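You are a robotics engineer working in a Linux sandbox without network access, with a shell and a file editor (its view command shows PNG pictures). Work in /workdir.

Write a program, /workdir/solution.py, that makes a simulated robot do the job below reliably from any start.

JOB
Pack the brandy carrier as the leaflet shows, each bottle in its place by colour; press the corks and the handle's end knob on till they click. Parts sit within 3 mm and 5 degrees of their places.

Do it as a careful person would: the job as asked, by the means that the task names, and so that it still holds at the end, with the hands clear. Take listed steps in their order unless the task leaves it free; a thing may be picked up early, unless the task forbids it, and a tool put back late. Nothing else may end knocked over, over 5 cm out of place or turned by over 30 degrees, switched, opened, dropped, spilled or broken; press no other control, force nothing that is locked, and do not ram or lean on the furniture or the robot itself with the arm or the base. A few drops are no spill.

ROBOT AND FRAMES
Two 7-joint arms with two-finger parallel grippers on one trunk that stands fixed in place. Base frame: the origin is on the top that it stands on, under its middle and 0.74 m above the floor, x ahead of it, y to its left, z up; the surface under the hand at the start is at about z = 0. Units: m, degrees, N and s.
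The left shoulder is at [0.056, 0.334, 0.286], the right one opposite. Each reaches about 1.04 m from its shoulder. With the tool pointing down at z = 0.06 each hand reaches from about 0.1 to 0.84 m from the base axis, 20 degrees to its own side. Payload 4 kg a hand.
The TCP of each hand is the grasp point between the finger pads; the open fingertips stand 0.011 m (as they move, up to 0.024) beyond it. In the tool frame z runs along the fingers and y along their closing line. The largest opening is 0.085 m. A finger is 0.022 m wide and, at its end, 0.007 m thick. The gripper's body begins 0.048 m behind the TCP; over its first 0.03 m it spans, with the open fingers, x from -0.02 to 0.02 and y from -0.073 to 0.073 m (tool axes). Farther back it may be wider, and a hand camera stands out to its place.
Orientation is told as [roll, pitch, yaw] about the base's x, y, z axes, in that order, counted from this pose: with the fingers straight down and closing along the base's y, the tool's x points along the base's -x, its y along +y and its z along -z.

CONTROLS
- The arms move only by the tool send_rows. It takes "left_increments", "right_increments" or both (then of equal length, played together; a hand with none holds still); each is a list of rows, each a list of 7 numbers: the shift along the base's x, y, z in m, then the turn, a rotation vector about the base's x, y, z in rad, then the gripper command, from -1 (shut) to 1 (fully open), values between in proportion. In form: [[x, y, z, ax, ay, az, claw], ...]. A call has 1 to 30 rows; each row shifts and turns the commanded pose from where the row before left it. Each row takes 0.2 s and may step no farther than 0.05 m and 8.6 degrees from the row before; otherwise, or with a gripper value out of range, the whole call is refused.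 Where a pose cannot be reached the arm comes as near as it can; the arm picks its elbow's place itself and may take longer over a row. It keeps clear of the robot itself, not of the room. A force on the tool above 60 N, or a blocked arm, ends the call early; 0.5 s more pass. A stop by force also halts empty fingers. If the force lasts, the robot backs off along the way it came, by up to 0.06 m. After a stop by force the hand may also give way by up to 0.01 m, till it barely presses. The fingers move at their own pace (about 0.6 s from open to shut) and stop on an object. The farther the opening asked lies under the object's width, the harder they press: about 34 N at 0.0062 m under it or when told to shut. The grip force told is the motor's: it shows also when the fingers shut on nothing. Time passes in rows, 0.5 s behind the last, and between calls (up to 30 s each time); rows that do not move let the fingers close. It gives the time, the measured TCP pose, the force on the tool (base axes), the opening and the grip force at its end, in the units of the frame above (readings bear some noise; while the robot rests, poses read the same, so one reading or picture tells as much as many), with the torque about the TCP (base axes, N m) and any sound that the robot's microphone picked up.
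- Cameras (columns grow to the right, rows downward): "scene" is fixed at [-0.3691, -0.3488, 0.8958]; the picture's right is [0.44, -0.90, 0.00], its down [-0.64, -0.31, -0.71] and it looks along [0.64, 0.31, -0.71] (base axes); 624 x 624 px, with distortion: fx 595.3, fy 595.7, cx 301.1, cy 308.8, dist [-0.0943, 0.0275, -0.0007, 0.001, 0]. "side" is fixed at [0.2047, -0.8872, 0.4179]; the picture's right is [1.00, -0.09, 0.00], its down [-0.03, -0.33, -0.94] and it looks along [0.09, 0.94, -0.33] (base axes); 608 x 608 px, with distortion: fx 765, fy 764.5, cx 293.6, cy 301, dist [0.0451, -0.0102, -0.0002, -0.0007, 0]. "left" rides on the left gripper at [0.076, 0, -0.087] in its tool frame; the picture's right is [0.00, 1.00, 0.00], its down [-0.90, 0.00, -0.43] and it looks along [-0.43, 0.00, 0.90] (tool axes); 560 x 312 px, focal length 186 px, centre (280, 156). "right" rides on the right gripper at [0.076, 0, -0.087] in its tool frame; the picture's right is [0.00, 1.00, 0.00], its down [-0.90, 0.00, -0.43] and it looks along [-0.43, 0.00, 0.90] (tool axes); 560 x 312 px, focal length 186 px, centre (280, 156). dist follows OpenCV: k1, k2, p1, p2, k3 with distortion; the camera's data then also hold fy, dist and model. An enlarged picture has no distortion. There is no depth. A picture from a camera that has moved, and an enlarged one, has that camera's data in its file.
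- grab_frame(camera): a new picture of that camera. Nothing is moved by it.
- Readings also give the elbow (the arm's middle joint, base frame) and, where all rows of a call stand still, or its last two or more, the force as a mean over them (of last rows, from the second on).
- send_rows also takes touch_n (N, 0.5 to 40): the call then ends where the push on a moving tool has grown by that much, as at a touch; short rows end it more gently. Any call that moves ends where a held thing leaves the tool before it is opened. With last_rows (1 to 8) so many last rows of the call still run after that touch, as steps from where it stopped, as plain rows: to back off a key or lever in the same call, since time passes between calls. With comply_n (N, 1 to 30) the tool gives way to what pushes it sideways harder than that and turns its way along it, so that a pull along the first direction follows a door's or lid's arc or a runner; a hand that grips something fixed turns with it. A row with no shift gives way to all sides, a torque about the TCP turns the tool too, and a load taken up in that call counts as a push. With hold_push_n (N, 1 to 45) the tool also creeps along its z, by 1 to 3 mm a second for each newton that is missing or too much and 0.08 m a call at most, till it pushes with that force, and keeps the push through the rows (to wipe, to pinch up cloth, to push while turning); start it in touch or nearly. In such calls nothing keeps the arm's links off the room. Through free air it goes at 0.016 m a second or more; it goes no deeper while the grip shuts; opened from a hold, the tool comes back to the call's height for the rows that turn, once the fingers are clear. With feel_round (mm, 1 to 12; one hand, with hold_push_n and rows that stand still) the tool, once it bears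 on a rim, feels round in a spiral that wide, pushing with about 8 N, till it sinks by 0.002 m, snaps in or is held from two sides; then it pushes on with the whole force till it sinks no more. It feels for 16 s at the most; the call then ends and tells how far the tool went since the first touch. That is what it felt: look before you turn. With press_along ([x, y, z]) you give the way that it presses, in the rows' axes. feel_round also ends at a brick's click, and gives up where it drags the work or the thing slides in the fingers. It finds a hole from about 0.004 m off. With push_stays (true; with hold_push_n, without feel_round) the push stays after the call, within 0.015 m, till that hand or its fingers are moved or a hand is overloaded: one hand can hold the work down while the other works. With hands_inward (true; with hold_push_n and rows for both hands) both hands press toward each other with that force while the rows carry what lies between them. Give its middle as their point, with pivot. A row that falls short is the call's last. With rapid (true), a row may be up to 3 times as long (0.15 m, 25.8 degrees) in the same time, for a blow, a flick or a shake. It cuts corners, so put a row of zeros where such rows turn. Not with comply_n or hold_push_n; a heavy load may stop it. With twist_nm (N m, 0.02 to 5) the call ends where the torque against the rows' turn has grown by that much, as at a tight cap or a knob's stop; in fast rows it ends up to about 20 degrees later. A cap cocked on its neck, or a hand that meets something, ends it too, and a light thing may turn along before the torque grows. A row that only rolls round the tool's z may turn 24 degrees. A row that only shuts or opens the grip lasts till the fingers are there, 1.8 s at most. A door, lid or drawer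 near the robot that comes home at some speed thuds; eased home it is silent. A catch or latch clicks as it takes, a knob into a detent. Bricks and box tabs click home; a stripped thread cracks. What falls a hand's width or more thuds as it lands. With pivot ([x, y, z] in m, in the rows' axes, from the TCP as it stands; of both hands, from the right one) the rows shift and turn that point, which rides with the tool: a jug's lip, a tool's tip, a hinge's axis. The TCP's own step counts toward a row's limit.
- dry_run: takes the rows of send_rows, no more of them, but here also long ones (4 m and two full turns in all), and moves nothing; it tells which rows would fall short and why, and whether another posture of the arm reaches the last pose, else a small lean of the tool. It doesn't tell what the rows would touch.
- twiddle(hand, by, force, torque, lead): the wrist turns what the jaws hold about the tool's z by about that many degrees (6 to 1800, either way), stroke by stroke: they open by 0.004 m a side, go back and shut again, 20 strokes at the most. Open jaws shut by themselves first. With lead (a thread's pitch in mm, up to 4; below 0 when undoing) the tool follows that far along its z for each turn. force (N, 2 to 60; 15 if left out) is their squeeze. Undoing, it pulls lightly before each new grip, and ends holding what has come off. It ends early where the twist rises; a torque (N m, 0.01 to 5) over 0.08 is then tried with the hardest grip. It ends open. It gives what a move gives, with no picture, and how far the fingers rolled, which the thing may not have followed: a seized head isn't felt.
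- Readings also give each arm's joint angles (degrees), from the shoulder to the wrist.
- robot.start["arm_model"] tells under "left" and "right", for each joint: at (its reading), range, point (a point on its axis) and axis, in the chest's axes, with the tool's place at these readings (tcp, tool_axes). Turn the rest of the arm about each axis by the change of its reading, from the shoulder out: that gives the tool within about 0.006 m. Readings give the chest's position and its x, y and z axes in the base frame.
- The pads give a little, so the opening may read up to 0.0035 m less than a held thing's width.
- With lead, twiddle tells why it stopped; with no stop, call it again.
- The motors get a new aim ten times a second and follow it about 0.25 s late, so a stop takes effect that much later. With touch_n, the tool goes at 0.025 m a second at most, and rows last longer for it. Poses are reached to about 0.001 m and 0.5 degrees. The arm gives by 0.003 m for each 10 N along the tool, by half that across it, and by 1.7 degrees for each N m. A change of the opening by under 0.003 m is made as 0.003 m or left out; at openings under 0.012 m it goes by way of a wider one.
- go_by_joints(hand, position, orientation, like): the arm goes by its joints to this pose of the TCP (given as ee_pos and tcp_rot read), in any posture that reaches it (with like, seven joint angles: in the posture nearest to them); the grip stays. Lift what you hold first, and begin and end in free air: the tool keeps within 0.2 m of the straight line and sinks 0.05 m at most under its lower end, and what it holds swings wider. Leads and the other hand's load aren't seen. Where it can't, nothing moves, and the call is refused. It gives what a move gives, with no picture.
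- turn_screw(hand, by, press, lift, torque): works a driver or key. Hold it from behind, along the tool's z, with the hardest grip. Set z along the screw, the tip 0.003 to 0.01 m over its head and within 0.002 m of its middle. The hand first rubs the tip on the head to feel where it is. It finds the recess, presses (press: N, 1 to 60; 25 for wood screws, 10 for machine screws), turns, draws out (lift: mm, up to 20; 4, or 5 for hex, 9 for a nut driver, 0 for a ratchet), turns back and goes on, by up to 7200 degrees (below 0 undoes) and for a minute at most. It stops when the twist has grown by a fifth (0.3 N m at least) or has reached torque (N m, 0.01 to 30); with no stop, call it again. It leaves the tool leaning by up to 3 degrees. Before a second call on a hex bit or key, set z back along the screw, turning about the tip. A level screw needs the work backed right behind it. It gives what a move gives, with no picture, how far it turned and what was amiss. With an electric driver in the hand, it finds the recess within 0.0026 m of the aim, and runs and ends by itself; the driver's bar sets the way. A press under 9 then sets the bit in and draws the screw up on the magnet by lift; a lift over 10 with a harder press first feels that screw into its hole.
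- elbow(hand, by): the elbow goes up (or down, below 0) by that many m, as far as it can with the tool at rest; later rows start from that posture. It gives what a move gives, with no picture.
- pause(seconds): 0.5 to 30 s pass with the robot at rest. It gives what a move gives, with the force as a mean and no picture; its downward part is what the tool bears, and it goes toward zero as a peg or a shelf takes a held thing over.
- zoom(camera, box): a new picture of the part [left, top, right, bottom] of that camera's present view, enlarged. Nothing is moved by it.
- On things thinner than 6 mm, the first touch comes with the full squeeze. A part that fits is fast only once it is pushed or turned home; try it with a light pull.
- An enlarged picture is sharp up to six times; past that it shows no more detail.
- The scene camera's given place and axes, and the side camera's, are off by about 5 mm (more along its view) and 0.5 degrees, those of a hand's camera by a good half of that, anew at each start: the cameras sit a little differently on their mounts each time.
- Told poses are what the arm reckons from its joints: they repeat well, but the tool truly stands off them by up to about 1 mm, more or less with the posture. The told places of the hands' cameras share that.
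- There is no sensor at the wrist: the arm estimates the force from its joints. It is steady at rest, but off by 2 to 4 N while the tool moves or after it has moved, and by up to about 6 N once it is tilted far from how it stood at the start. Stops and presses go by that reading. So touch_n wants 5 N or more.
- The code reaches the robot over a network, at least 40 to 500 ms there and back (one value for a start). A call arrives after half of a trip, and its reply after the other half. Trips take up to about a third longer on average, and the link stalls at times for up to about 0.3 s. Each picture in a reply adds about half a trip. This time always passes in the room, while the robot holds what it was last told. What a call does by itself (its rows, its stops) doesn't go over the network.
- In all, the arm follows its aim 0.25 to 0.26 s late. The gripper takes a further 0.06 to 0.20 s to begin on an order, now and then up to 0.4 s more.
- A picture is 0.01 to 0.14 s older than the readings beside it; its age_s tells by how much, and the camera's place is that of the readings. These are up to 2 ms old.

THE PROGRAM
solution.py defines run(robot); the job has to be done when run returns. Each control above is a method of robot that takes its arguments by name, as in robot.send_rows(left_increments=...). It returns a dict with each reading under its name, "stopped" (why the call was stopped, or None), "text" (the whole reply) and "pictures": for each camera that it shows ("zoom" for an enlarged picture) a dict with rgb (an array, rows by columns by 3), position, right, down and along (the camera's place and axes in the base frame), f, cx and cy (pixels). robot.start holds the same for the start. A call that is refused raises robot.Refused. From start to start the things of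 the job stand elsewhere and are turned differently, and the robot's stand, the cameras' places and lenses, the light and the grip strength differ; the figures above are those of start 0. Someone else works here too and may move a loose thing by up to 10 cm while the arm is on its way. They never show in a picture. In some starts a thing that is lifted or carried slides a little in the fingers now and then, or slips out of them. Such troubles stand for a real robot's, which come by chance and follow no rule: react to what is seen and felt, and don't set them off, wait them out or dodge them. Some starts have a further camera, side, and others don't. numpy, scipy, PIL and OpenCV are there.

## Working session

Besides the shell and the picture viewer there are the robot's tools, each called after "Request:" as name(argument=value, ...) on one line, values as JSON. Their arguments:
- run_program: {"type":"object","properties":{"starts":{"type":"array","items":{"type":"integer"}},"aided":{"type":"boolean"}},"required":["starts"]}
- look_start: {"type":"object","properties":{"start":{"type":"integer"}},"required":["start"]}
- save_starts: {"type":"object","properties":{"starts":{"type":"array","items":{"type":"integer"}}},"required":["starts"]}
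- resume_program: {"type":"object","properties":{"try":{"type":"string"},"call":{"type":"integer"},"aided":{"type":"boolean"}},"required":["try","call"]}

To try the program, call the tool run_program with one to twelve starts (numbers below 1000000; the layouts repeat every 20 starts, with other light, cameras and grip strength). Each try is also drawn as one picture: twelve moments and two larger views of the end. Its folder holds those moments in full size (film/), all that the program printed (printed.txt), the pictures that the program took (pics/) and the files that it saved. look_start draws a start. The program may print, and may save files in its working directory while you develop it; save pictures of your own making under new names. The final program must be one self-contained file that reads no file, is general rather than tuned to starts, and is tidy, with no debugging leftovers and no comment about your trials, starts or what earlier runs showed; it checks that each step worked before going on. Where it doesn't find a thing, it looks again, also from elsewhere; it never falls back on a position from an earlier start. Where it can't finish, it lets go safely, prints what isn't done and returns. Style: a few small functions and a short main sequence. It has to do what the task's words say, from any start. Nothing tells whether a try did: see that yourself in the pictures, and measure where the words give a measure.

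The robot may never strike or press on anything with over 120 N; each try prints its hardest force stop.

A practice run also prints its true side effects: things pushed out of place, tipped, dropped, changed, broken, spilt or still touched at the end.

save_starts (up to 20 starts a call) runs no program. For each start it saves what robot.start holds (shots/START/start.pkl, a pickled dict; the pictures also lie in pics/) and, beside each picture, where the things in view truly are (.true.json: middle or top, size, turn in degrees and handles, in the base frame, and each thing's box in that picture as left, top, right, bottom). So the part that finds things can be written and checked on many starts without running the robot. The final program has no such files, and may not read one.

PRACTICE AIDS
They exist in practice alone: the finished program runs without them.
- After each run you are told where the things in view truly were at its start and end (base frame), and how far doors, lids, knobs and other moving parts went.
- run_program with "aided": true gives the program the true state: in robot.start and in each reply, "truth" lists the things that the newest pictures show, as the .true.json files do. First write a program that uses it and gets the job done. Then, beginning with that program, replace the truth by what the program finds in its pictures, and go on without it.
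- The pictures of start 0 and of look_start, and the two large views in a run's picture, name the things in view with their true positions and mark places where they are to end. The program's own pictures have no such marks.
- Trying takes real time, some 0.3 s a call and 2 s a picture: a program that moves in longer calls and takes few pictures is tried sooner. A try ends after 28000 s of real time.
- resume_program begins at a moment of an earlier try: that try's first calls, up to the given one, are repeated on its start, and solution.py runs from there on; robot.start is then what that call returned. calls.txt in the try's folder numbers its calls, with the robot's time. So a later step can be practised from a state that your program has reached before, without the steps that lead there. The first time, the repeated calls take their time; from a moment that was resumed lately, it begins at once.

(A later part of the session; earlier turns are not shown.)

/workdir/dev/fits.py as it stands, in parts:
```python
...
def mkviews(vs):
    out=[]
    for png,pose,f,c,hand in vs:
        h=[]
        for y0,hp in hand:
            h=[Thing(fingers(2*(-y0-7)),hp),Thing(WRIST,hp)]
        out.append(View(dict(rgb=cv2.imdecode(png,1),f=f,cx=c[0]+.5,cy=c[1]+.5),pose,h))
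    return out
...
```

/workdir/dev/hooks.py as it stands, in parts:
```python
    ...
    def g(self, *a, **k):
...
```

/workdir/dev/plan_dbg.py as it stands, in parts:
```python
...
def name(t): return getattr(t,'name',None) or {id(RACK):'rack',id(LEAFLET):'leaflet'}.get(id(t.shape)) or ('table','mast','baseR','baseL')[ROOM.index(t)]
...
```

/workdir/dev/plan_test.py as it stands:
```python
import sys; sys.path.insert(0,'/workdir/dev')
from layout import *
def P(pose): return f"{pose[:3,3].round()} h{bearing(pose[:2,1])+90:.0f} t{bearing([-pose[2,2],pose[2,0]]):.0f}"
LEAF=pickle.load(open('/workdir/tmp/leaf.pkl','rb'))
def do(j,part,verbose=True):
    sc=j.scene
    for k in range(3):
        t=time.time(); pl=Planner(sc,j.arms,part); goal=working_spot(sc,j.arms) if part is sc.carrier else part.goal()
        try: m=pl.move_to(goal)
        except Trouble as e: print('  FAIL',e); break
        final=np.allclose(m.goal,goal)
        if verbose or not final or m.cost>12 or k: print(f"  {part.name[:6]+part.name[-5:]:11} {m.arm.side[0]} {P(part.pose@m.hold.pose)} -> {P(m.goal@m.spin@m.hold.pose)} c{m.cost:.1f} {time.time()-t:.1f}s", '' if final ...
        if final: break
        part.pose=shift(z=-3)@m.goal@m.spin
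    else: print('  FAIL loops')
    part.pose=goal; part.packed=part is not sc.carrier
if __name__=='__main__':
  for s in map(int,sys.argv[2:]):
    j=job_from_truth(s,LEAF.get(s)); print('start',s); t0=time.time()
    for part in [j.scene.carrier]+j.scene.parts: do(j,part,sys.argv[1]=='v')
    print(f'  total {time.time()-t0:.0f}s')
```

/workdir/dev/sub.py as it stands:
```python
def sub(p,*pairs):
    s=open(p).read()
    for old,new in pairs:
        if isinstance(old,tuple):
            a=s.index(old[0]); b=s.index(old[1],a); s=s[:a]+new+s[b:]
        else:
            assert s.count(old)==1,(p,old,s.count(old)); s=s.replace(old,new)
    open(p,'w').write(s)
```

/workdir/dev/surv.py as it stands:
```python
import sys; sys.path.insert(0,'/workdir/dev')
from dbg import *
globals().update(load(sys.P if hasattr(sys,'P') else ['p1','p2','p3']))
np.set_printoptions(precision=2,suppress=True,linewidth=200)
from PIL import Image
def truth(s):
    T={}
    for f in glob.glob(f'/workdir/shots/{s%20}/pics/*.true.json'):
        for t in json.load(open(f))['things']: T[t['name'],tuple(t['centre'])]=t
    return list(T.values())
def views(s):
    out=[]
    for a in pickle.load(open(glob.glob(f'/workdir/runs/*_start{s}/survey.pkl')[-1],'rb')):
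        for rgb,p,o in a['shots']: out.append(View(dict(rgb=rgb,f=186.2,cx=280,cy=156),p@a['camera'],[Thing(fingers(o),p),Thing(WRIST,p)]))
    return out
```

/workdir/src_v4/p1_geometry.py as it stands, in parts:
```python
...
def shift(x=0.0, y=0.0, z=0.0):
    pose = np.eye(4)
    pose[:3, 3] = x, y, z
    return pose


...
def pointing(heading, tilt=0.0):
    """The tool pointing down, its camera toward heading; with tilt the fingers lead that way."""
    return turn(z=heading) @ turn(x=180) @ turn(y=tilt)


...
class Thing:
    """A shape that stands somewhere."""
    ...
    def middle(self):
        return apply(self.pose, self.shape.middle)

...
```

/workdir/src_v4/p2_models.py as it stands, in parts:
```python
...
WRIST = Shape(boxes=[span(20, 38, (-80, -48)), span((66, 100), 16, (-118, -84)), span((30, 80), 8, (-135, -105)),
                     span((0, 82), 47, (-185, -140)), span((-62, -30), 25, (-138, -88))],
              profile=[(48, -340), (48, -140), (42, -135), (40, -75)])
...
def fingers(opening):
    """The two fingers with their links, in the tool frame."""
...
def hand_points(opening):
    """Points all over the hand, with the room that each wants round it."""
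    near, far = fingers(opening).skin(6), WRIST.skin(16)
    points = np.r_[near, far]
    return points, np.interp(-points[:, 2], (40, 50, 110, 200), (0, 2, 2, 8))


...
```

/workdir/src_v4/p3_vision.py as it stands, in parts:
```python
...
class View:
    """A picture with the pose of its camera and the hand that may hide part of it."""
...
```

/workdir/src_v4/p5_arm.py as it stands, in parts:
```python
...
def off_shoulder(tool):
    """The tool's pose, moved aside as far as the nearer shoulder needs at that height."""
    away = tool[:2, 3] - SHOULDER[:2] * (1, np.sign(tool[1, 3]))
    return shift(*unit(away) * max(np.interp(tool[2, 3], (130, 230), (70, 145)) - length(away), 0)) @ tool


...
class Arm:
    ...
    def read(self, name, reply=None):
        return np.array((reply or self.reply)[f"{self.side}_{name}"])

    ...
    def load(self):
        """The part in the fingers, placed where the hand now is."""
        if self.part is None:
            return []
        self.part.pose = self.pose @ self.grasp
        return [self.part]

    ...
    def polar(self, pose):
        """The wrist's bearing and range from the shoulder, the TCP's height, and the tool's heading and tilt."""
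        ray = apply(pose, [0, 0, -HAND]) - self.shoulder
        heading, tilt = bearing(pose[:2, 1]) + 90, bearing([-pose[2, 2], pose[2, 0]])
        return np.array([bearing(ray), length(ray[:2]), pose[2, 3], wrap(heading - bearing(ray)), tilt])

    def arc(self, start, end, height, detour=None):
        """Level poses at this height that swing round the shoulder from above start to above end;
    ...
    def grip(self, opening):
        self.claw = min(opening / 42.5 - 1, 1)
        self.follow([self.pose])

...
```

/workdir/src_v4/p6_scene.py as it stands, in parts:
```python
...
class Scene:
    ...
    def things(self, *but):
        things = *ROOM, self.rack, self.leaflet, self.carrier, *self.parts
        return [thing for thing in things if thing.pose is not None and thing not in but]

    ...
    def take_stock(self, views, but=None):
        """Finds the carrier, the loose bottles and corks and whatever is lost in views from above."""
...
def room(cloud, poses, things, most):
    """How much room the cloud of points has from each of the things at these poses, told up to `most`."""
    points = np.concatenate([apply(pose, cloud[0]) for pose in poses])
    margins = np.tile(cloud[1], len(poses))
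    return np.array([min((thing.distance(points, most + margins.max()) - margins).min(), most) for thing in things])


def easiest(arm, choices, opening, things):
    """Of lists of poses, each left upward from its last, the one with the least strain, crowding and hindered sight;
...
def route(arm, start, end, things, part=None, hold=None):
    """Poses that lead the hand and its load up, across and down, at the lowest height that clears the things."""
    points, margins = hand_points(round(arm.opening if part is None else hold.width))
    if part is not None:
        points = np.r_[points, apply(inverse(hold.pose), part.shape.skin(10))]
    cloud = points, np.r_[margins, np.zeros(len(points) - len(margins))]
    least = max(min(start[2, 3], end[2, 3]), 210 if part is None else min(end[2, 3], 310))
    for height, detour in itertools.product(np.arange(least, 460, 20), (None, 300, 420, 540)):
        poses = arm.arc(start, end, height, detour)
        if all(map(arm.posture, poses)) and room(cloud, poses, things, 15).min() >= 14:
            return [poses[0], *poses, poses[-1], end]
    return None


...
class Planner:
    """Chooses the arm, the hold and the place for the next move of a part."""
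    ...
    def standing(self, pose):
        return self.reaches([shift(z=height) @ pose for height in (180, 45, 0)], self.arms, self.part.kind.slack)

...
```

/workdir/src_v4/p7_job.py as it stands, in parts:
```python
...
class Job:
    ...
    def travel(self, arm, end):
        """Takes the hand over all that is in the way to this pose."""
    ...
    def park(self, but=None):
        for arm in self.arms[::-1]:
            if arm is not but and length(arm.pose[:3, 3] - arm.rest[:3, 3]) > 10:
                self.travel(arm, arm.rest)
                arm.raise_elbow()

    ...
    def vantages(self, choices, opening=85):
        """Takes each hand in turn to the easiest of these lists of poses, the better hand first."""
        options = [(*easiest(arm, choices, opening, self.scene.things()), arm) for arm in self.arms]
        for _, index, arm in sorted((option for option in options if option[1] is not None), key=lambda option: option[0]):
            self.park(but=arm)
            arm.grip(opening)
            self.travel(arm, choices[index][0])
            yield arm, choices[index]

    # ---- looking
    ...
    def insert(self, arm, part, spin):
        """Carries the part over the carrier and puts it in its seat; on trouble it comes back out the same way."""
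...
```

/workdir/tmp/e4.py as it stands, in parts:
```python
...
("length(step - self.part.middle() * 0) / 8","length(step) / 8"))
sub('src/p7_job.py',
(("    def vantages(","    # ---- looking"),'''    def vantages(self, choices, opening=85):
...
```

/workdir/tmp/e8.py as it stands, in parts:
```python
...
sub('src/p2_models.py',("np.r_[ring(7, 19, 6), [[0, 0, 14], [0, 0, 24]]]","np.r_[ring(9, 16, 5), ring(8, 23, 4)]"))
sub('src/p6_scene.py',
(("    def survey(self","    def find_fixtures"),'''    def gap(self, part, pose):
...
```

View /workdir/tmp/m.jpg

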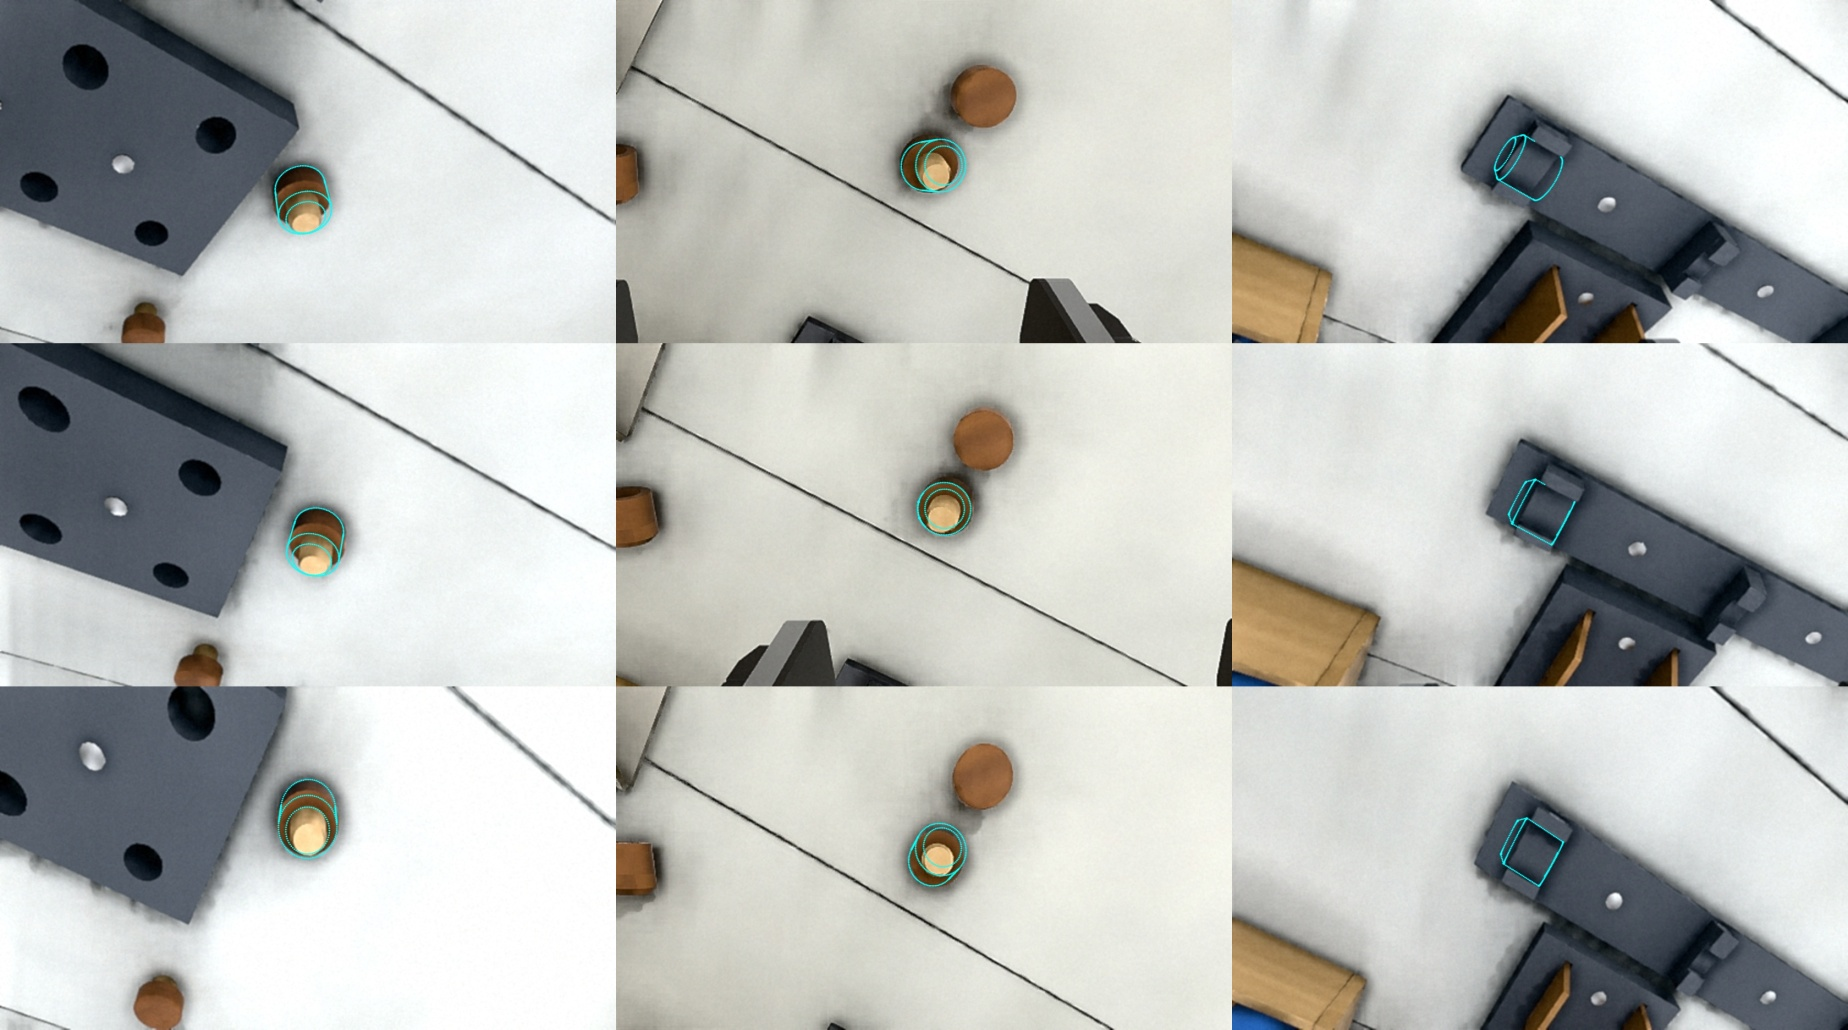

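```bash
cd /workdir; for s in 324 339 320 335; do echo "== $s"; grep -n -E "no clear way|no hand reaches|no room" runs/018_start$s/log.txt | cut -c1-110 | head -12; done; echo; awk '/DROPPED end knob/{f=1} f' runs/018_start324/log.txt | sed -E "s/ +/ /g; s/\('(left|right) card[^)]*\), //g; s/\('[a-z]+ bottle', [^)]*\), //g" | cut -c1-210 | head -60
```

```text
== 324
615:TROUBLE in examine: the left hand has no clear way
616:TROUBLE in recover: the left hand has no clear way
629:TROUBLE in examine: the left hand has no clear way
630:TROUBLE in recover: the left hand has no clear way
643:TROUBLE in examine: the left hand has no clear way
644:TROUBLE in recover: the left hand has no clear way
657:TROUBLE in examine: the left hand has no clear way
658:TROUBLE in recover: the left hand has no clear way
== 339
256:TROUBLE in examine: the left hand has no clear way
257:TROUBLE in recover: the left hand has no clear way
270:TROUBLE in examine: the left hand has no clear way
271:TROUBLE in recover: the left hand has no clear way
284:TROUBLE in examine: the left hand has no clear way
285:TROUBLE in recover: the left hand has no clear way
298:TROUBLE in examine: the left hand has no clear way
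299:TROUBLE in recover: the left hand has no clear way
== 320
289:TROUBLE in drag: no hand reaches the yellow bottle
290:TROUBLE in fetch: no hand reaches the yellow bottle
291:TROUBLE in pack: no hand reaches the yellow bottle
328:TROUBLE in drag: no hand reaches the yellow bottle
329:TROUBLE in fetch: no hand reaches the yellow bottle
330:TROUBLE in pack: no hand reaches the yellow bottle
367:TROUBLE in drag: no hand reaches the yellow bottle
368:TROUBLE in fetch: no hand reaches the yellow bottle
369:TROUBLE in pack: no hand reaches the yellow bottle
406:TROUBLE in drag: no hand reaches the yellow bottle
407:TROUBLE in fetch: no hand reaches the yellow bottle
408:TROUBLE in pack: no hand reaches the yellow bottle
== 335

DROPPED end knob at [434. 89.7 215.8] h269.3 t0.2 from [498. -47. 24.]
TRUTH end knob []
TROUBLE in pack: the left hand stopped on its way: stopped in row 10 (x): INDUCED drop
recover end knob
let_go
 1480.0 r n1 -> [ 260.7 -490.5 379.9] h-40.1 t10.3 err[-0.1 0. 0. 0. 0. 0. ] F[-1. 0. -1.] w31.3 g0 e49 
 1481.5 r n1 -> [ 260.7 -490.5 379.9] h-40.1 t10.3 err[0. 0. 0. 0. 0. 0.] F[-1. 0. -1.] w41.3 g0 e49 
unwind
 1482.5 r n1 -> [ 260.7 -490.5 379.9] h-40.1 t10.3 err[ 0. 0. -0.1 0. 0. 0. ] F[-1. 0. -1.] w41.3 g0 e49 
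 1485.6 l n1 -> [434. 89.7 215.8] h269.3 t0.2 err[0. 0. 0. 0. 0. 0.] F[-0. -1. -1.] w0.0 g35 e63 
 1486.9 l n1 -> [434. 89.7 215.8] h269.3 t0.2 err[0. 0. 0. 0. 0. 0.] F[-0. -0. -1.] w10.0 g0 e63 
unwind
 1488.8 l n1 -> [434.4 90.2 380.4] h269.3 t0.3 err[ 0.4 0.5 0.4 -0.1 0. -0. ] F[ 0. -1. -0.] w10.0 g0 e51 
examine end knob
 1494.2 r n1 -> [ 259.8 -490. 380.6] h-40.1 t10.0 err[-0.1 0. -0.1 -0.1 -0.1 -0. ] F[-1. 0. -1.] w85.3 g0 e7 
 1503.3 r n31 -> [469.2 -5.5 163.7] h60.0 t4.9 err[0.3 0.4 0.1 0. 0.2 0. ] F[-0. -0. 0.] w85.3 g0 e82 
 1504.4 r n1 -> [469.4 -5.8 164.1] h60.0 t5.0 err[0.5 0.1 0.5 0.1 0.2 0. ] F[-0. 0. 0.] w85.3 g0 e82 
 1506.5 r n1 -> [537.8 -46.5 163. ] h60.1 t5.2 err[-0.3 -0.6 -0.7 0.1 -0.2 0.1] F[-3. 0. -1.] w85.3 g0 e84 
 1508.7 r n1 -> [471. -81.5 158.9] h60.0 t5.4 err[-0.1 0.4 0.9 0.2 -0.5 -0. ] F[-1. 1. 1.] w85.3 g0 e84 
 fit118 recognise end knob [(0.43, 91, 91, [501.0, -42.0, 18.0]), (0.36, 143, 103, [451.0, -83.0, 15.0]), (0.34, 83, -90, [460.0, -46.0, 72.0]), (0.33, 105, 90, [444.0, -84.0, 27.0])] cpu 37
 -> None
look_round
 1548.0 r n28 -> [ 259.5 -489.8 379. ] h-40.2 t9.8 err[-0.5 0.2 -1. 0.1 0.2 -0.2] F[-1. 0. -2.] w85.3 g0 e1 
 1553.9 r n22 -> [ 360.2 -280.6 379.7] h0.0 t15.2 err[ 0.2 -0.6 -0.3 0. -0.2 0. ] F[-1. 1. -2.] w85.3 g0 e55 
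 1563.1 r n19 -> [340.3 -49.7 380.4] h124.7 t15.1 err[ 0.3 0.3 0.4 0.3 -0.3 -0.3] F[-1. 1. 0.] w85.3 g0 e59 
 1569.0 r n22 -> [480.1 -59.8 379.8] h9.9 t5.1 err[ 0.1 0.2 -0.2 0.1 -0.1 -0.1] F[-1. 1. -1.] w85.3 g0 e30 
 1577.6 r n31 -> [ 260. -490. 379.7] h-39.7 t9.8 err[-0. -0. -0.3 0.1 0.2 0.3] F[-0. 0. 2.] w85.3 g0 e42 
 1578.7 l n1 -> [260.4 490.6 380. ] h39.8 t9.8 err[ 0.4 0.6 0. 0. 0.3 -0.2] F[-0. -1. 0.] w10.0 g0 e6 
 1584.6 l n22 -> [359.9 279.9 380.1] h0.1 t15.0 err[-0.1 -0.1 0.1 -0.1 -0. 0.1] F[-1. 0. -1.] w10.0 g0 e46 
 1593.8 l n19 -> [339.4 49.9 379.4] h234.8 t15.0 err[-0.6 -0.1 -0.6 0.1 0.2 -0.2] F[-1. 0. 0.] w10.0 g0 e59 
 1599.7 l n22 -> [480.6 60.5 379.9] h-10.2 t5.1 err[ 0.6 0.5 -0.1 0.2 -0.1 -0.2] F[-0. -0. -1.] w10.0 g0 e29 
take_stock end knob
 fit119 carrier share 0.53 d[2.87 0.24 0. 0. 0. 1.85] at [300.14 121.12 0. ] yaw -90.2 cpu 3.4
 stock21 [('carrier', [300.0, 121.0], 0), ("red bottle's cork", [160.0, -196.0], 0), ("black bottle's cork", [384.0, -244.0], 0), ("blue bottle's cork", [323.0, 76.0], 0), ("purple bottle's cork", [432.0, 76.0]
examine end knob
 1615.8 l n1 -> [480.8 60.7 379.8] h-10.2 t5.1 err[ 0. 0. 0.1 -0. -0.1 -0.1] F[-0. -0. -1.] w85.3 g0 e29 
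TROUBLE in examine: the left hand has no clear way
TROUBLE in recover: the left hand has no clear way
recover end knob
let_go
 1617.4 l n1 -> [480.8 60.7 379.8] h-10.2 t5.1 err[0. 0. 0. 0. 0. 0.] F[-1. -0. -1.] w85.3 g0 e29 
 1618.5 l n1 -> [480.9 60.7 379.7] h-10.2 t5.1 err[ 0.1 0. -0.1 0. 0. 0. ] F[-0. -0. -1.] w85.3 g0 e29 
unwind
 1619.6 l n1 -> [480.8 60.7 379.8] h-10.2 t5.1 err[-0.1 0. -0.2 0. 0. 0. ] F[-0. -0. -1.] w85.3 g0 e29 
 1624.6 r n1 -> [ 259.9 -490. 379.7] h-39.7 t9.8 err[-0.1 0. 0. 0. 0. 0. ] F[-0. 0. 1.] w85.3 g0 e42 
 1625.7 r n1 -> [ 259.9 -490. 379.7] h-39.7 t9.8 err[0. 0. 0. 0. 0. 0.] F[-0. 0. 1.] w85.3 g0 e42 
unwind
 1626.8 r n1 -> [ 260. -490.1 380.9] h-39.7 t9.8 err[ 0.1 -0.1 0.9 0. 0. 0. ] F[-1. 1. 1.] w85.3 g0 e42 
examine end knob
 1629.9 l n1 -> [260.3 489.1 381.7] h39.8 t10.1 err[ 0.1 0. -0.2 0. 0. 0. ] F[ 1. -1. -1.] w85.3 g0 e6 
TROUBLE in examine: the left hand has no clear way
TROUBLE in recover: the left hand has no clear way
recover end knob
let_go
 1631.9 l n1 -> [260.3 489.1 381.7] h39.8 t10.1 err[0. 0. 0. 0. 0. 0.] F[ 1. -1. -1.] w85.3 g0 e6 
 1633.0 l n1 -> [260.3 489.1 381.7] h39.8 t10.1 err[0. 0. 0. 0. 0. 0.] F[ 1. -1. -0.] w85.3 g0 e6 
unwind
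 1634.1 l n1 -> [259.9 489.2 379.6] h39.8 t10.0 err[-0.4 0.1 -0.4 -0.1 0.1 -0. ] F[ 1. -1. -1.] w85.3 g0 e6 
 1636.3 r n1 -> [ 260.1 -490.1 380.8] h-39.7 t9.9 err[ 0. 0.1 -0.1 0. 0. 0. ] F[-0. 1. 0.] w85.3 g0 e6 
 1637.4 r n1 -> [ 260.1 -490.1 380.8] h-39.7 t9.9 err[0. 0. 0. 0. 0. 0.] F[-0. 1. 0.] w85.3 g0 e6 
```

```bash
cd /workdir; cat dev/plan_dbg.py; cat dev/fits.py; grep -n "stock21" runs/018_start324/log.txt | grep -o "('end knob[^)]*)"; grep -n "stock" runs/018_start339/log.txt | grep -o -E "^[0-9]+: +stock[0-9]+|\('yellow bottle',[^)]*\)" | paste - - | head
```

```text
import sys; sys.path.insert(0,'/workdir/dev')
from plan_test import *
def loadplan(run,n):
    d=pickle.load(open(f'/workdir/runs/{run}/plan{n:02d}.pkl','rb')); j=Job(R); sc=j.scene
    for a in j.arms: a.pose=a.rest
    sc.rack.pose,sc.leaflet.pose=d['fixed']
    for p,(n_,pose,packed) in zip([sc.carrier]+sc.parts,d['parts']): p.pose,p.packed=pose,packed
    return j,[p for p in [sc.carrier]+sc.parts if p.name==d['part']][0]
def name(t): return getattr(t,'name',None) or {id(RACK):'rack',id(LEAFLET):'leaflet'}.get(id(t.shape)) or ('table','mast','baseR','baseL')[ROOM.index(t)]
def why(j,part,places,arms,slack):
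    th=j.scene.things(part)
    for arm in arms:
        for k,h in enumerate(part.kind.holds):
            ch=[[p@s@h.pose for p in places] for s in part.kind.spins]; st=[max(map(arm.strain,c)) for c in ch]; res=[]
            for i in np.argsort(st):
                if st[i]==np.inf: break
                g=room(hand_points(round(h.width+slack)),ch[i]+raised(ch[i][-1],15,35,65,110),th,12); res.append((g.min(),st[i],i,name(th[g.argmin()])))
            if res: g,s_,i,nm=max(res); print(f'   {arm.side[0]} hold{k} {P(ch[i][-1])} strain {s_:.1f} gap {g:.1f} {nm}')
def diag(j,part):
    k=part.kind; sc=j.scene; arms={sc.rod:j.arms[1:],sc.knob:j.arms[:1]}.get(part,j.arms)
    print(part.name,'picks'); why(j,part,raised(part.pose,180,45,0),j.arms,k.slack)
    print(' puts'); why(j,part,[part.goal()@p for p in (k.above,*itertools.chain(*k.legs),shift())],arms,RELEASE_BY)
    do(j,part)
if __name__=='__main__':
    for a in sys.argv[1:]:
        run,n=a.split(':'); diag(*loadplan(run,int(n)))
import sys; sys.P=getattr(sys,'P',['p1','p2','p3','p4','p5','p6','p7'])
sys.path.insert(0,'/workdir/dev')
from surv import *
def mkviews(vs):
    out=[]
    for png,pose,f,c,hand in vs:
        h=[]
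        for y0,hp in hand:
            h=[Thing(fingers(2*(-y0-7)),hp),Thing(WRIST,hp)]
        out.append(View(dict(rgb=cv2.imdecode(png,1),f=f,cx=c[0]+.5,cy=c[1]+.5),pose,h))
    return out
def loadfit(run,n):
    d=pickle.load(open(f'/workdir/runs/{run}/fit{n:03d}.pkl','rb')); d['views']=mkviews(d['views']); return d
def overlay(views,thing,others=(),k=2):
    ims=[]
    for v in views:
        im=cv2.resize(v.rgb,None,fx=k,fy=k,interpolation=cv2.INTER_CUBIC); tr=Trace(v,thing,others)
        for x,y in (tr.project(thing.pose)+.5)*k-.5: cv2.circle(im,(int(x*16),int(y*16)),14,(0,255,255),-1,cv2.LINE_AA,4)
        ims.append(im[...,::-1])
    return ims
('end knob', [-14.0, 158.0], 90)
28:  stock1	('yellow bottle', [84.0, 240.0], 0)
98:  stock4	('yellow bottle', [84.0, 240.0], 0)
154:  stock6	('yellow bottle', [84.0, 236.0], 0)
253:  stock10	('yellow bottle', [-51.0, 173.0], 90)
355:  stock12	('yellow bottle', [-51.0, 169.0], 90)
451:  stock15	('yellow bottle', [-51.0, 161.0], 90)
558:  stock18	('yellow bottle', [-51.0, 173.0], 90)
593:  stock19	('yellow bottle', [-125.0, 254.0], 90)
629:  stock20	('yellow bottle', [-51.0, 165.0], 90)
665:  stock21	('yellow bottle', [-51.0, 169.0], 90)
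```

```bash
cd /workdir; export OMP_NUM_THREADS=1 OPENBLAS_NUM_THREADS=1; cat dev/plan_test.py | head -40; cat > tmp/r1.py <<'E'
import sys; sys.path.insert(0,'/workdir/dev')
from plan_dbg import *
def loadsurv(run,n):
    d=pickle.load(open(f'/workdir/runs/{run}/survey{n:02d}.pkl','rb')); j=Job(R); sc=j.scene
    for a in j.arms: a.pose=a.rest
    sc.rack.pose,sc.leaflet.pose=d['fixed']
    for p,(n_,pose,packed) in zip([sc.carrier]+sc.parts,d['parts']): p.pose,p.packed=pose,packed
    sc.take_stock(mkviews(d['views']))
    return j
for run,n,nm in (('018_start324',21,'end knob'),('018_start339',10,'yellow bottle'),('018_start321',25,'end knob')):
    j=loadsurv(run,n); part=[p for p in j.scene.parts if p.name==nm][0]; print(run,part.middle())
    reach = part.shape.size / 2 + 20
    tour = np.r_[np.linspace((15, -40), (15, 40), 9), np.linspace((15, 40), (-50, 0), 9)[1:]]
    for hgt in (100,170):
        above=shift(z=hgt)@shift(*part.middle())
        choices = [[off_shoulder(above @ pointing(heading, tilt) @ shift(x, y, -reach)) for x, y in tour] for heading in range(0, 360, 30) for tilt in (-25, -10, 5, 20)]
        for arm in j.arms:
            c,i=easiest(arm,choices,85,j.scene.things())
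            if i is None: print(' ',hgt,arm.side,'none'); continue
            end=choices[i][0]; print(' ',hgt,arm.side,round(c,1),P(end), arm.polar(end), route(arm,arm.rest,end,j.scene.things()) is not None)
            for h in (240,300,380):
              for det in (None,300,420):
                poses=arm.arc(arm.rest,end,h,det); g=room(hand_points(85),poses,j.scene.things(),15)
                print('     ',h,det,all(map(arm.posture,poses)),g.min().round(),name(j.scene.things()[g.argmin()]))
    print('  picks',[(k[0].side,k[1],round(v[0],1)) for k,v in Planner(j.scene,j.arms,part).standing(part.pose).items()])
E
python3 tmp/r1.py
```

```text
import sys; sys.path.insert(0,'/workdir/dev')
from layout import *
def P(pose): return f"{pose[:3,3].round()} h{bearing(pose[:2,1])+90:.0f} t{bearing([-pose[2,2],pose[2,0]]):.0f}"
LEAF=pickle.load(open('/workdir/tmp/leaf.pkl','rb'))
def do(j,part,verbose=True):
    sc=j.scene
    for k in range(3):
        t=time.time(); pl=Planner(sc,j.arms,part); goal=working_spot(sc,j.arms) if part is sc.carrier else part.goal()
        try: m=pl.move_to(goal)
        except Trouble as e: print('  FAIL',e); break
        final=np.allclose(m.goal,goal)
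        if verbose or not final or m.cost>12 or k: print(f"  {part.name[:6]+part.name[-5:]:11} {m.arm.side[0]} {P(part.pose@m.hold.pose)} -> {P(m.goal@m.spin@m.hold.pose)} c{m.cost:.1f} {time.time()-t:.1f}s", '' if final else 'VIA')
        if final: break
        part.pose=shift(z=-3)@m.goal@m.spin
    else: print('  FAIL loops')
    part.pose=goal; part.packed=part is not sc.carrier
if __name__=='__main__':
  for s in map(int,sys.argv[2:]):
    j=job_from_truth(s,LEAF.get(s)); print('start',s); t0=time.time()
    for part in [j.scene.carrier]+j.scene.parts: do(j,part,sys.argv[1]=='v')
    print(f'  total {time.time()-t0:.0f}s')Traceback (most recent call last):
  File "/workdir/tmp/r1.py", line 11, in <module>
    j=loadsurv(run,n); part=[p for p in j.scene.parts if p.name==nm][0]; print(run,part.middle())
  File "/workdir/tmp/r1.py", line 8, in loadsurv
    sc.take_stock(mkviews(d['views']))
                  ^^^^^^^
NameError: name 'mkviews' is not defined. Did you mean: 'views'?
```

```bash
cd /workdir; export OMP_NUM_THREADS=1 OPENBLAS_NUM_THREADS=1; python3 - <<'E'
s=open('tmp/r1.py').read()
s=s.replace("def loadsurv","""def mkviews(vs):
    out=[]
    for png,pose,f,c,hand in vs:
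        h=[]
        for y0,hp in hand:
            h=[Thing(fingers(2*(-y0-7)),hp),Thing(WRIST,hp)]
        out.append(View(dict(rgb=cv2.imdecode(png,1),f=f,cx=c[0]+.5,cy=c[1]+.5),pose,h))
    return out
def loadsurv""",1)
open('tmp/r1.py','w').write(s)
E
python3 tmp/r1.py
```

```text
018_start324 [-20.   148.    10.85]
  100 left 0.8 [-50. 108. 140.] h180 t-25 [-137.34  327.6   139.75  -42.66  -25.  ] False
      240 None True -30.0 mast
      240 300 True -30.0 mast
      240 420 False -26.0 mast
      300 None True -30.0 mast
      300 300 True -30.0 mast
      300 420 False -26.0 mast
      380 None True -30.0 mast
      380 300 True -30.0 mast
      380 420 False -26.0 mast
  100 right none
  170 left 0.1 [-50. 108. 210.] h180 t-25 [-137.34  327.6   209.75  -42.66  -25.  ] False
      240 None True -30.0 mast
      240 300 True -30.0 mast
      240 420 False -26.0 mast
      300 None True -30.0 mast
      300 300 True -30.0 mast
      300 420 False -26.0 mast
      380 None True -30.0 mast
      380 300 True -30.0 mast
      380 420 False -26.0 mast
  170 right none
  picks []
018_start339 [-80.  224.   20.2]
  100 left 0.0 [-103.  164.  191.] h210 t-25 [-140.12  360.22  191.4    -9.88  -25.  ] False
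      240 None True -32.0 mast
      240 300 True -31.0 mast
      240 420 False -25.0 mast
      300 None True -32.0 mast
      300 300 True -31.0 mast
      300 420 False -25.0 mast
      380 None True -32.0 mast
      380 300 True -31.0 mast
      380 420 False -25.0 mast
  100 right 1.6 [-103.  164.  191.] h210 t-25 [122.79 510.38 191.4   87.21 -25.  ] False
      240 None False 15.0 table
      240 300 True -31.0 mast
      240 420 False -25.0 mast
      300 None False 15.0 table
      300 300 True -31.0 mast
      300 420 False -25.0 mast
      380 None False 15.0 table
      380 300 True -31.0 mast
      380 420 False -25.0 mast
  170 left 0.0 [-143.  214.  261.] h150 t-25 [-170.96  320.41  261.4   -39.04  -25.  ] False
      240 None True -30.0 mast
      240 300 True -31.0 mast
      240 420 False -24.0 mast
      300 None True -30.0 mast
      300 300 True -31.0 mast
      300 420 False -24.0 mast
      380 None True -30.0 mast
      380 300 True -31.0 mast
      380 420 False -24.0 mast
  170 right 1.7 [-103.  164.  261.] h210 t-25 [122.79 510.38 261.4   87.21 -25.  ] False
      240 None False 15.0 table
      240 300 True -31.0 mast
      240 420 False -25.0 mast
      300 None False 15.0 table
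      300 300 True -31.0 mast
      300 420 False -25.0 mast
      380 None False 15.0 table
      380 300 True -31.0 mast
      380 420 False -25.0 mast
  picks []
018_start321 [72.    0.   10.85]
  100 left none
  100 right none
  170 left none
  170 right none
  picks []
```

```bash
cd /workdir; export OMP_NUM_THREADS=1 OPENBLAS_NUM_THREADS=1; python3 - <<'E'
import sys; sys.path.insert(0,'dev')
from sub import sub
sub('src/p6_scene.py',("(None, 300, 420, 540)","(None, 300, 420, 540, 190)"))
sub('src/p7_job.py',('''        options = [(*easiest(arm, choices, opening, self.scene.things()), arm) for arm in self.arms]
        for _, index, arm in sorted((option for option in options if option[1] is not None), key=lambda option: option[0]):
            self.park(but=arm)
            arm.grip(opening)
            self.travel(arm, choices[index][0])
            yield arm, choices[index]
''','''        things = self.scene.things()
        options = [(*easiest(arm, choices, opening, things), arm) for arm in self.arms]
        for _, index, arm in sorted(options, key=lambda option: option[0]):
            if index is not None and route(arm, arm.rest, choices[index][0], things):
                self.park(but=arm)
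                arm.grip(opening)
                self.travel(arm, choices[index][0])
                yield arm, choices[index]
'''))
E
sed -i 's/for det in (None,300,420)/for det in (190,)/' tmp/r1.py; python3 tmp/r1.py
```

```text
018_start324 [-20.   148.    10.85]
  100 left 0.8 [-50. 108. 140.] h180 t-25 [-137.34  327.6   139.75  -42.66  -25.  ] True
      240 190 True 15.0 baseL
      300 190 True 15.0 table
      380 190 True 15.0 table
  100 right none
  170 left 0.1 [-50. 108. 210.] h180 t-25 [-137.34  327.6   209.75  -42.66  -25.  ] True
      240 190 True 15.0 baseL
      300 190 True 15.0 table
      380 190 True 15.0 table
  170 right none
  picks []
018_start339 [-80.  224.   20.2]
  100 left 0.0 [-103.  164.  191.] h210 t-25 [-140.12  360.22  191.4    -9.88  -25.  ] True
      240 190 True 15.0 table
      300 190 True 15.0 table
      380 190 True 15.0 table
  100 right 1.6 [-103.  164.  191.] h210 t-25 [122.79 510.38 191.4   87.21 -25.  ] False
      240 190 True -24.0 mast
      300 190 True -24.0 mast
      380 190 True -24.0 mast
  170 left 0.0 [-143.  214.  261.] h150 t-25 [-170.96  320.41  261.4   -39.04  -25.  ] True
      240 190 True 15.0 baseL
      300 190 True 15.0 table
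      380 190 True 15.0 table
  170 right 1.7 [-103.  164.  261.] h210 t-25 [122.79 510.38 261.4   87.21 -25.  ] False
      240 190 True -24.0 mast
      300 190 True -24.0 mast
      380 190 True -24.0 mast
  picks []
018_start321 [72.    0.   10.85]
  100 left none
  100 right none
  170 left none
  170 right none
  picks []
```

```bash
cd /workdir; export OMP_NUM_THREADS=1 OPENBLAS_NUM_THREADS=1; python3 - <<'E'
import sys; sys.path.insert(0,'dev')
from sub import sub
sub('src/p6_scene.py',("for height, detour in itertools.product(np.arange(least, 460, 20), (None, 300, 420, 540, 190)):",
"for height, detour in *itertools.product(np.arange(least, 460, 20), (None, 300, 420, 540)), (380, 190):"))
E
./build.sh; python3 --version; (python3 dev/smoke.py 0 3 | tail -5) & (python3 dev/smoke.py 6 | tail -5); wait
```

```text
1461 solution.py
Python 3.13.15
Trouble: the right hand stopped on its way: stopped in row 1 (x): the held thing left the tool
smoke done: sim 933 calls 359 real 51
smoke done: sim 820 calls 325 real 52
```

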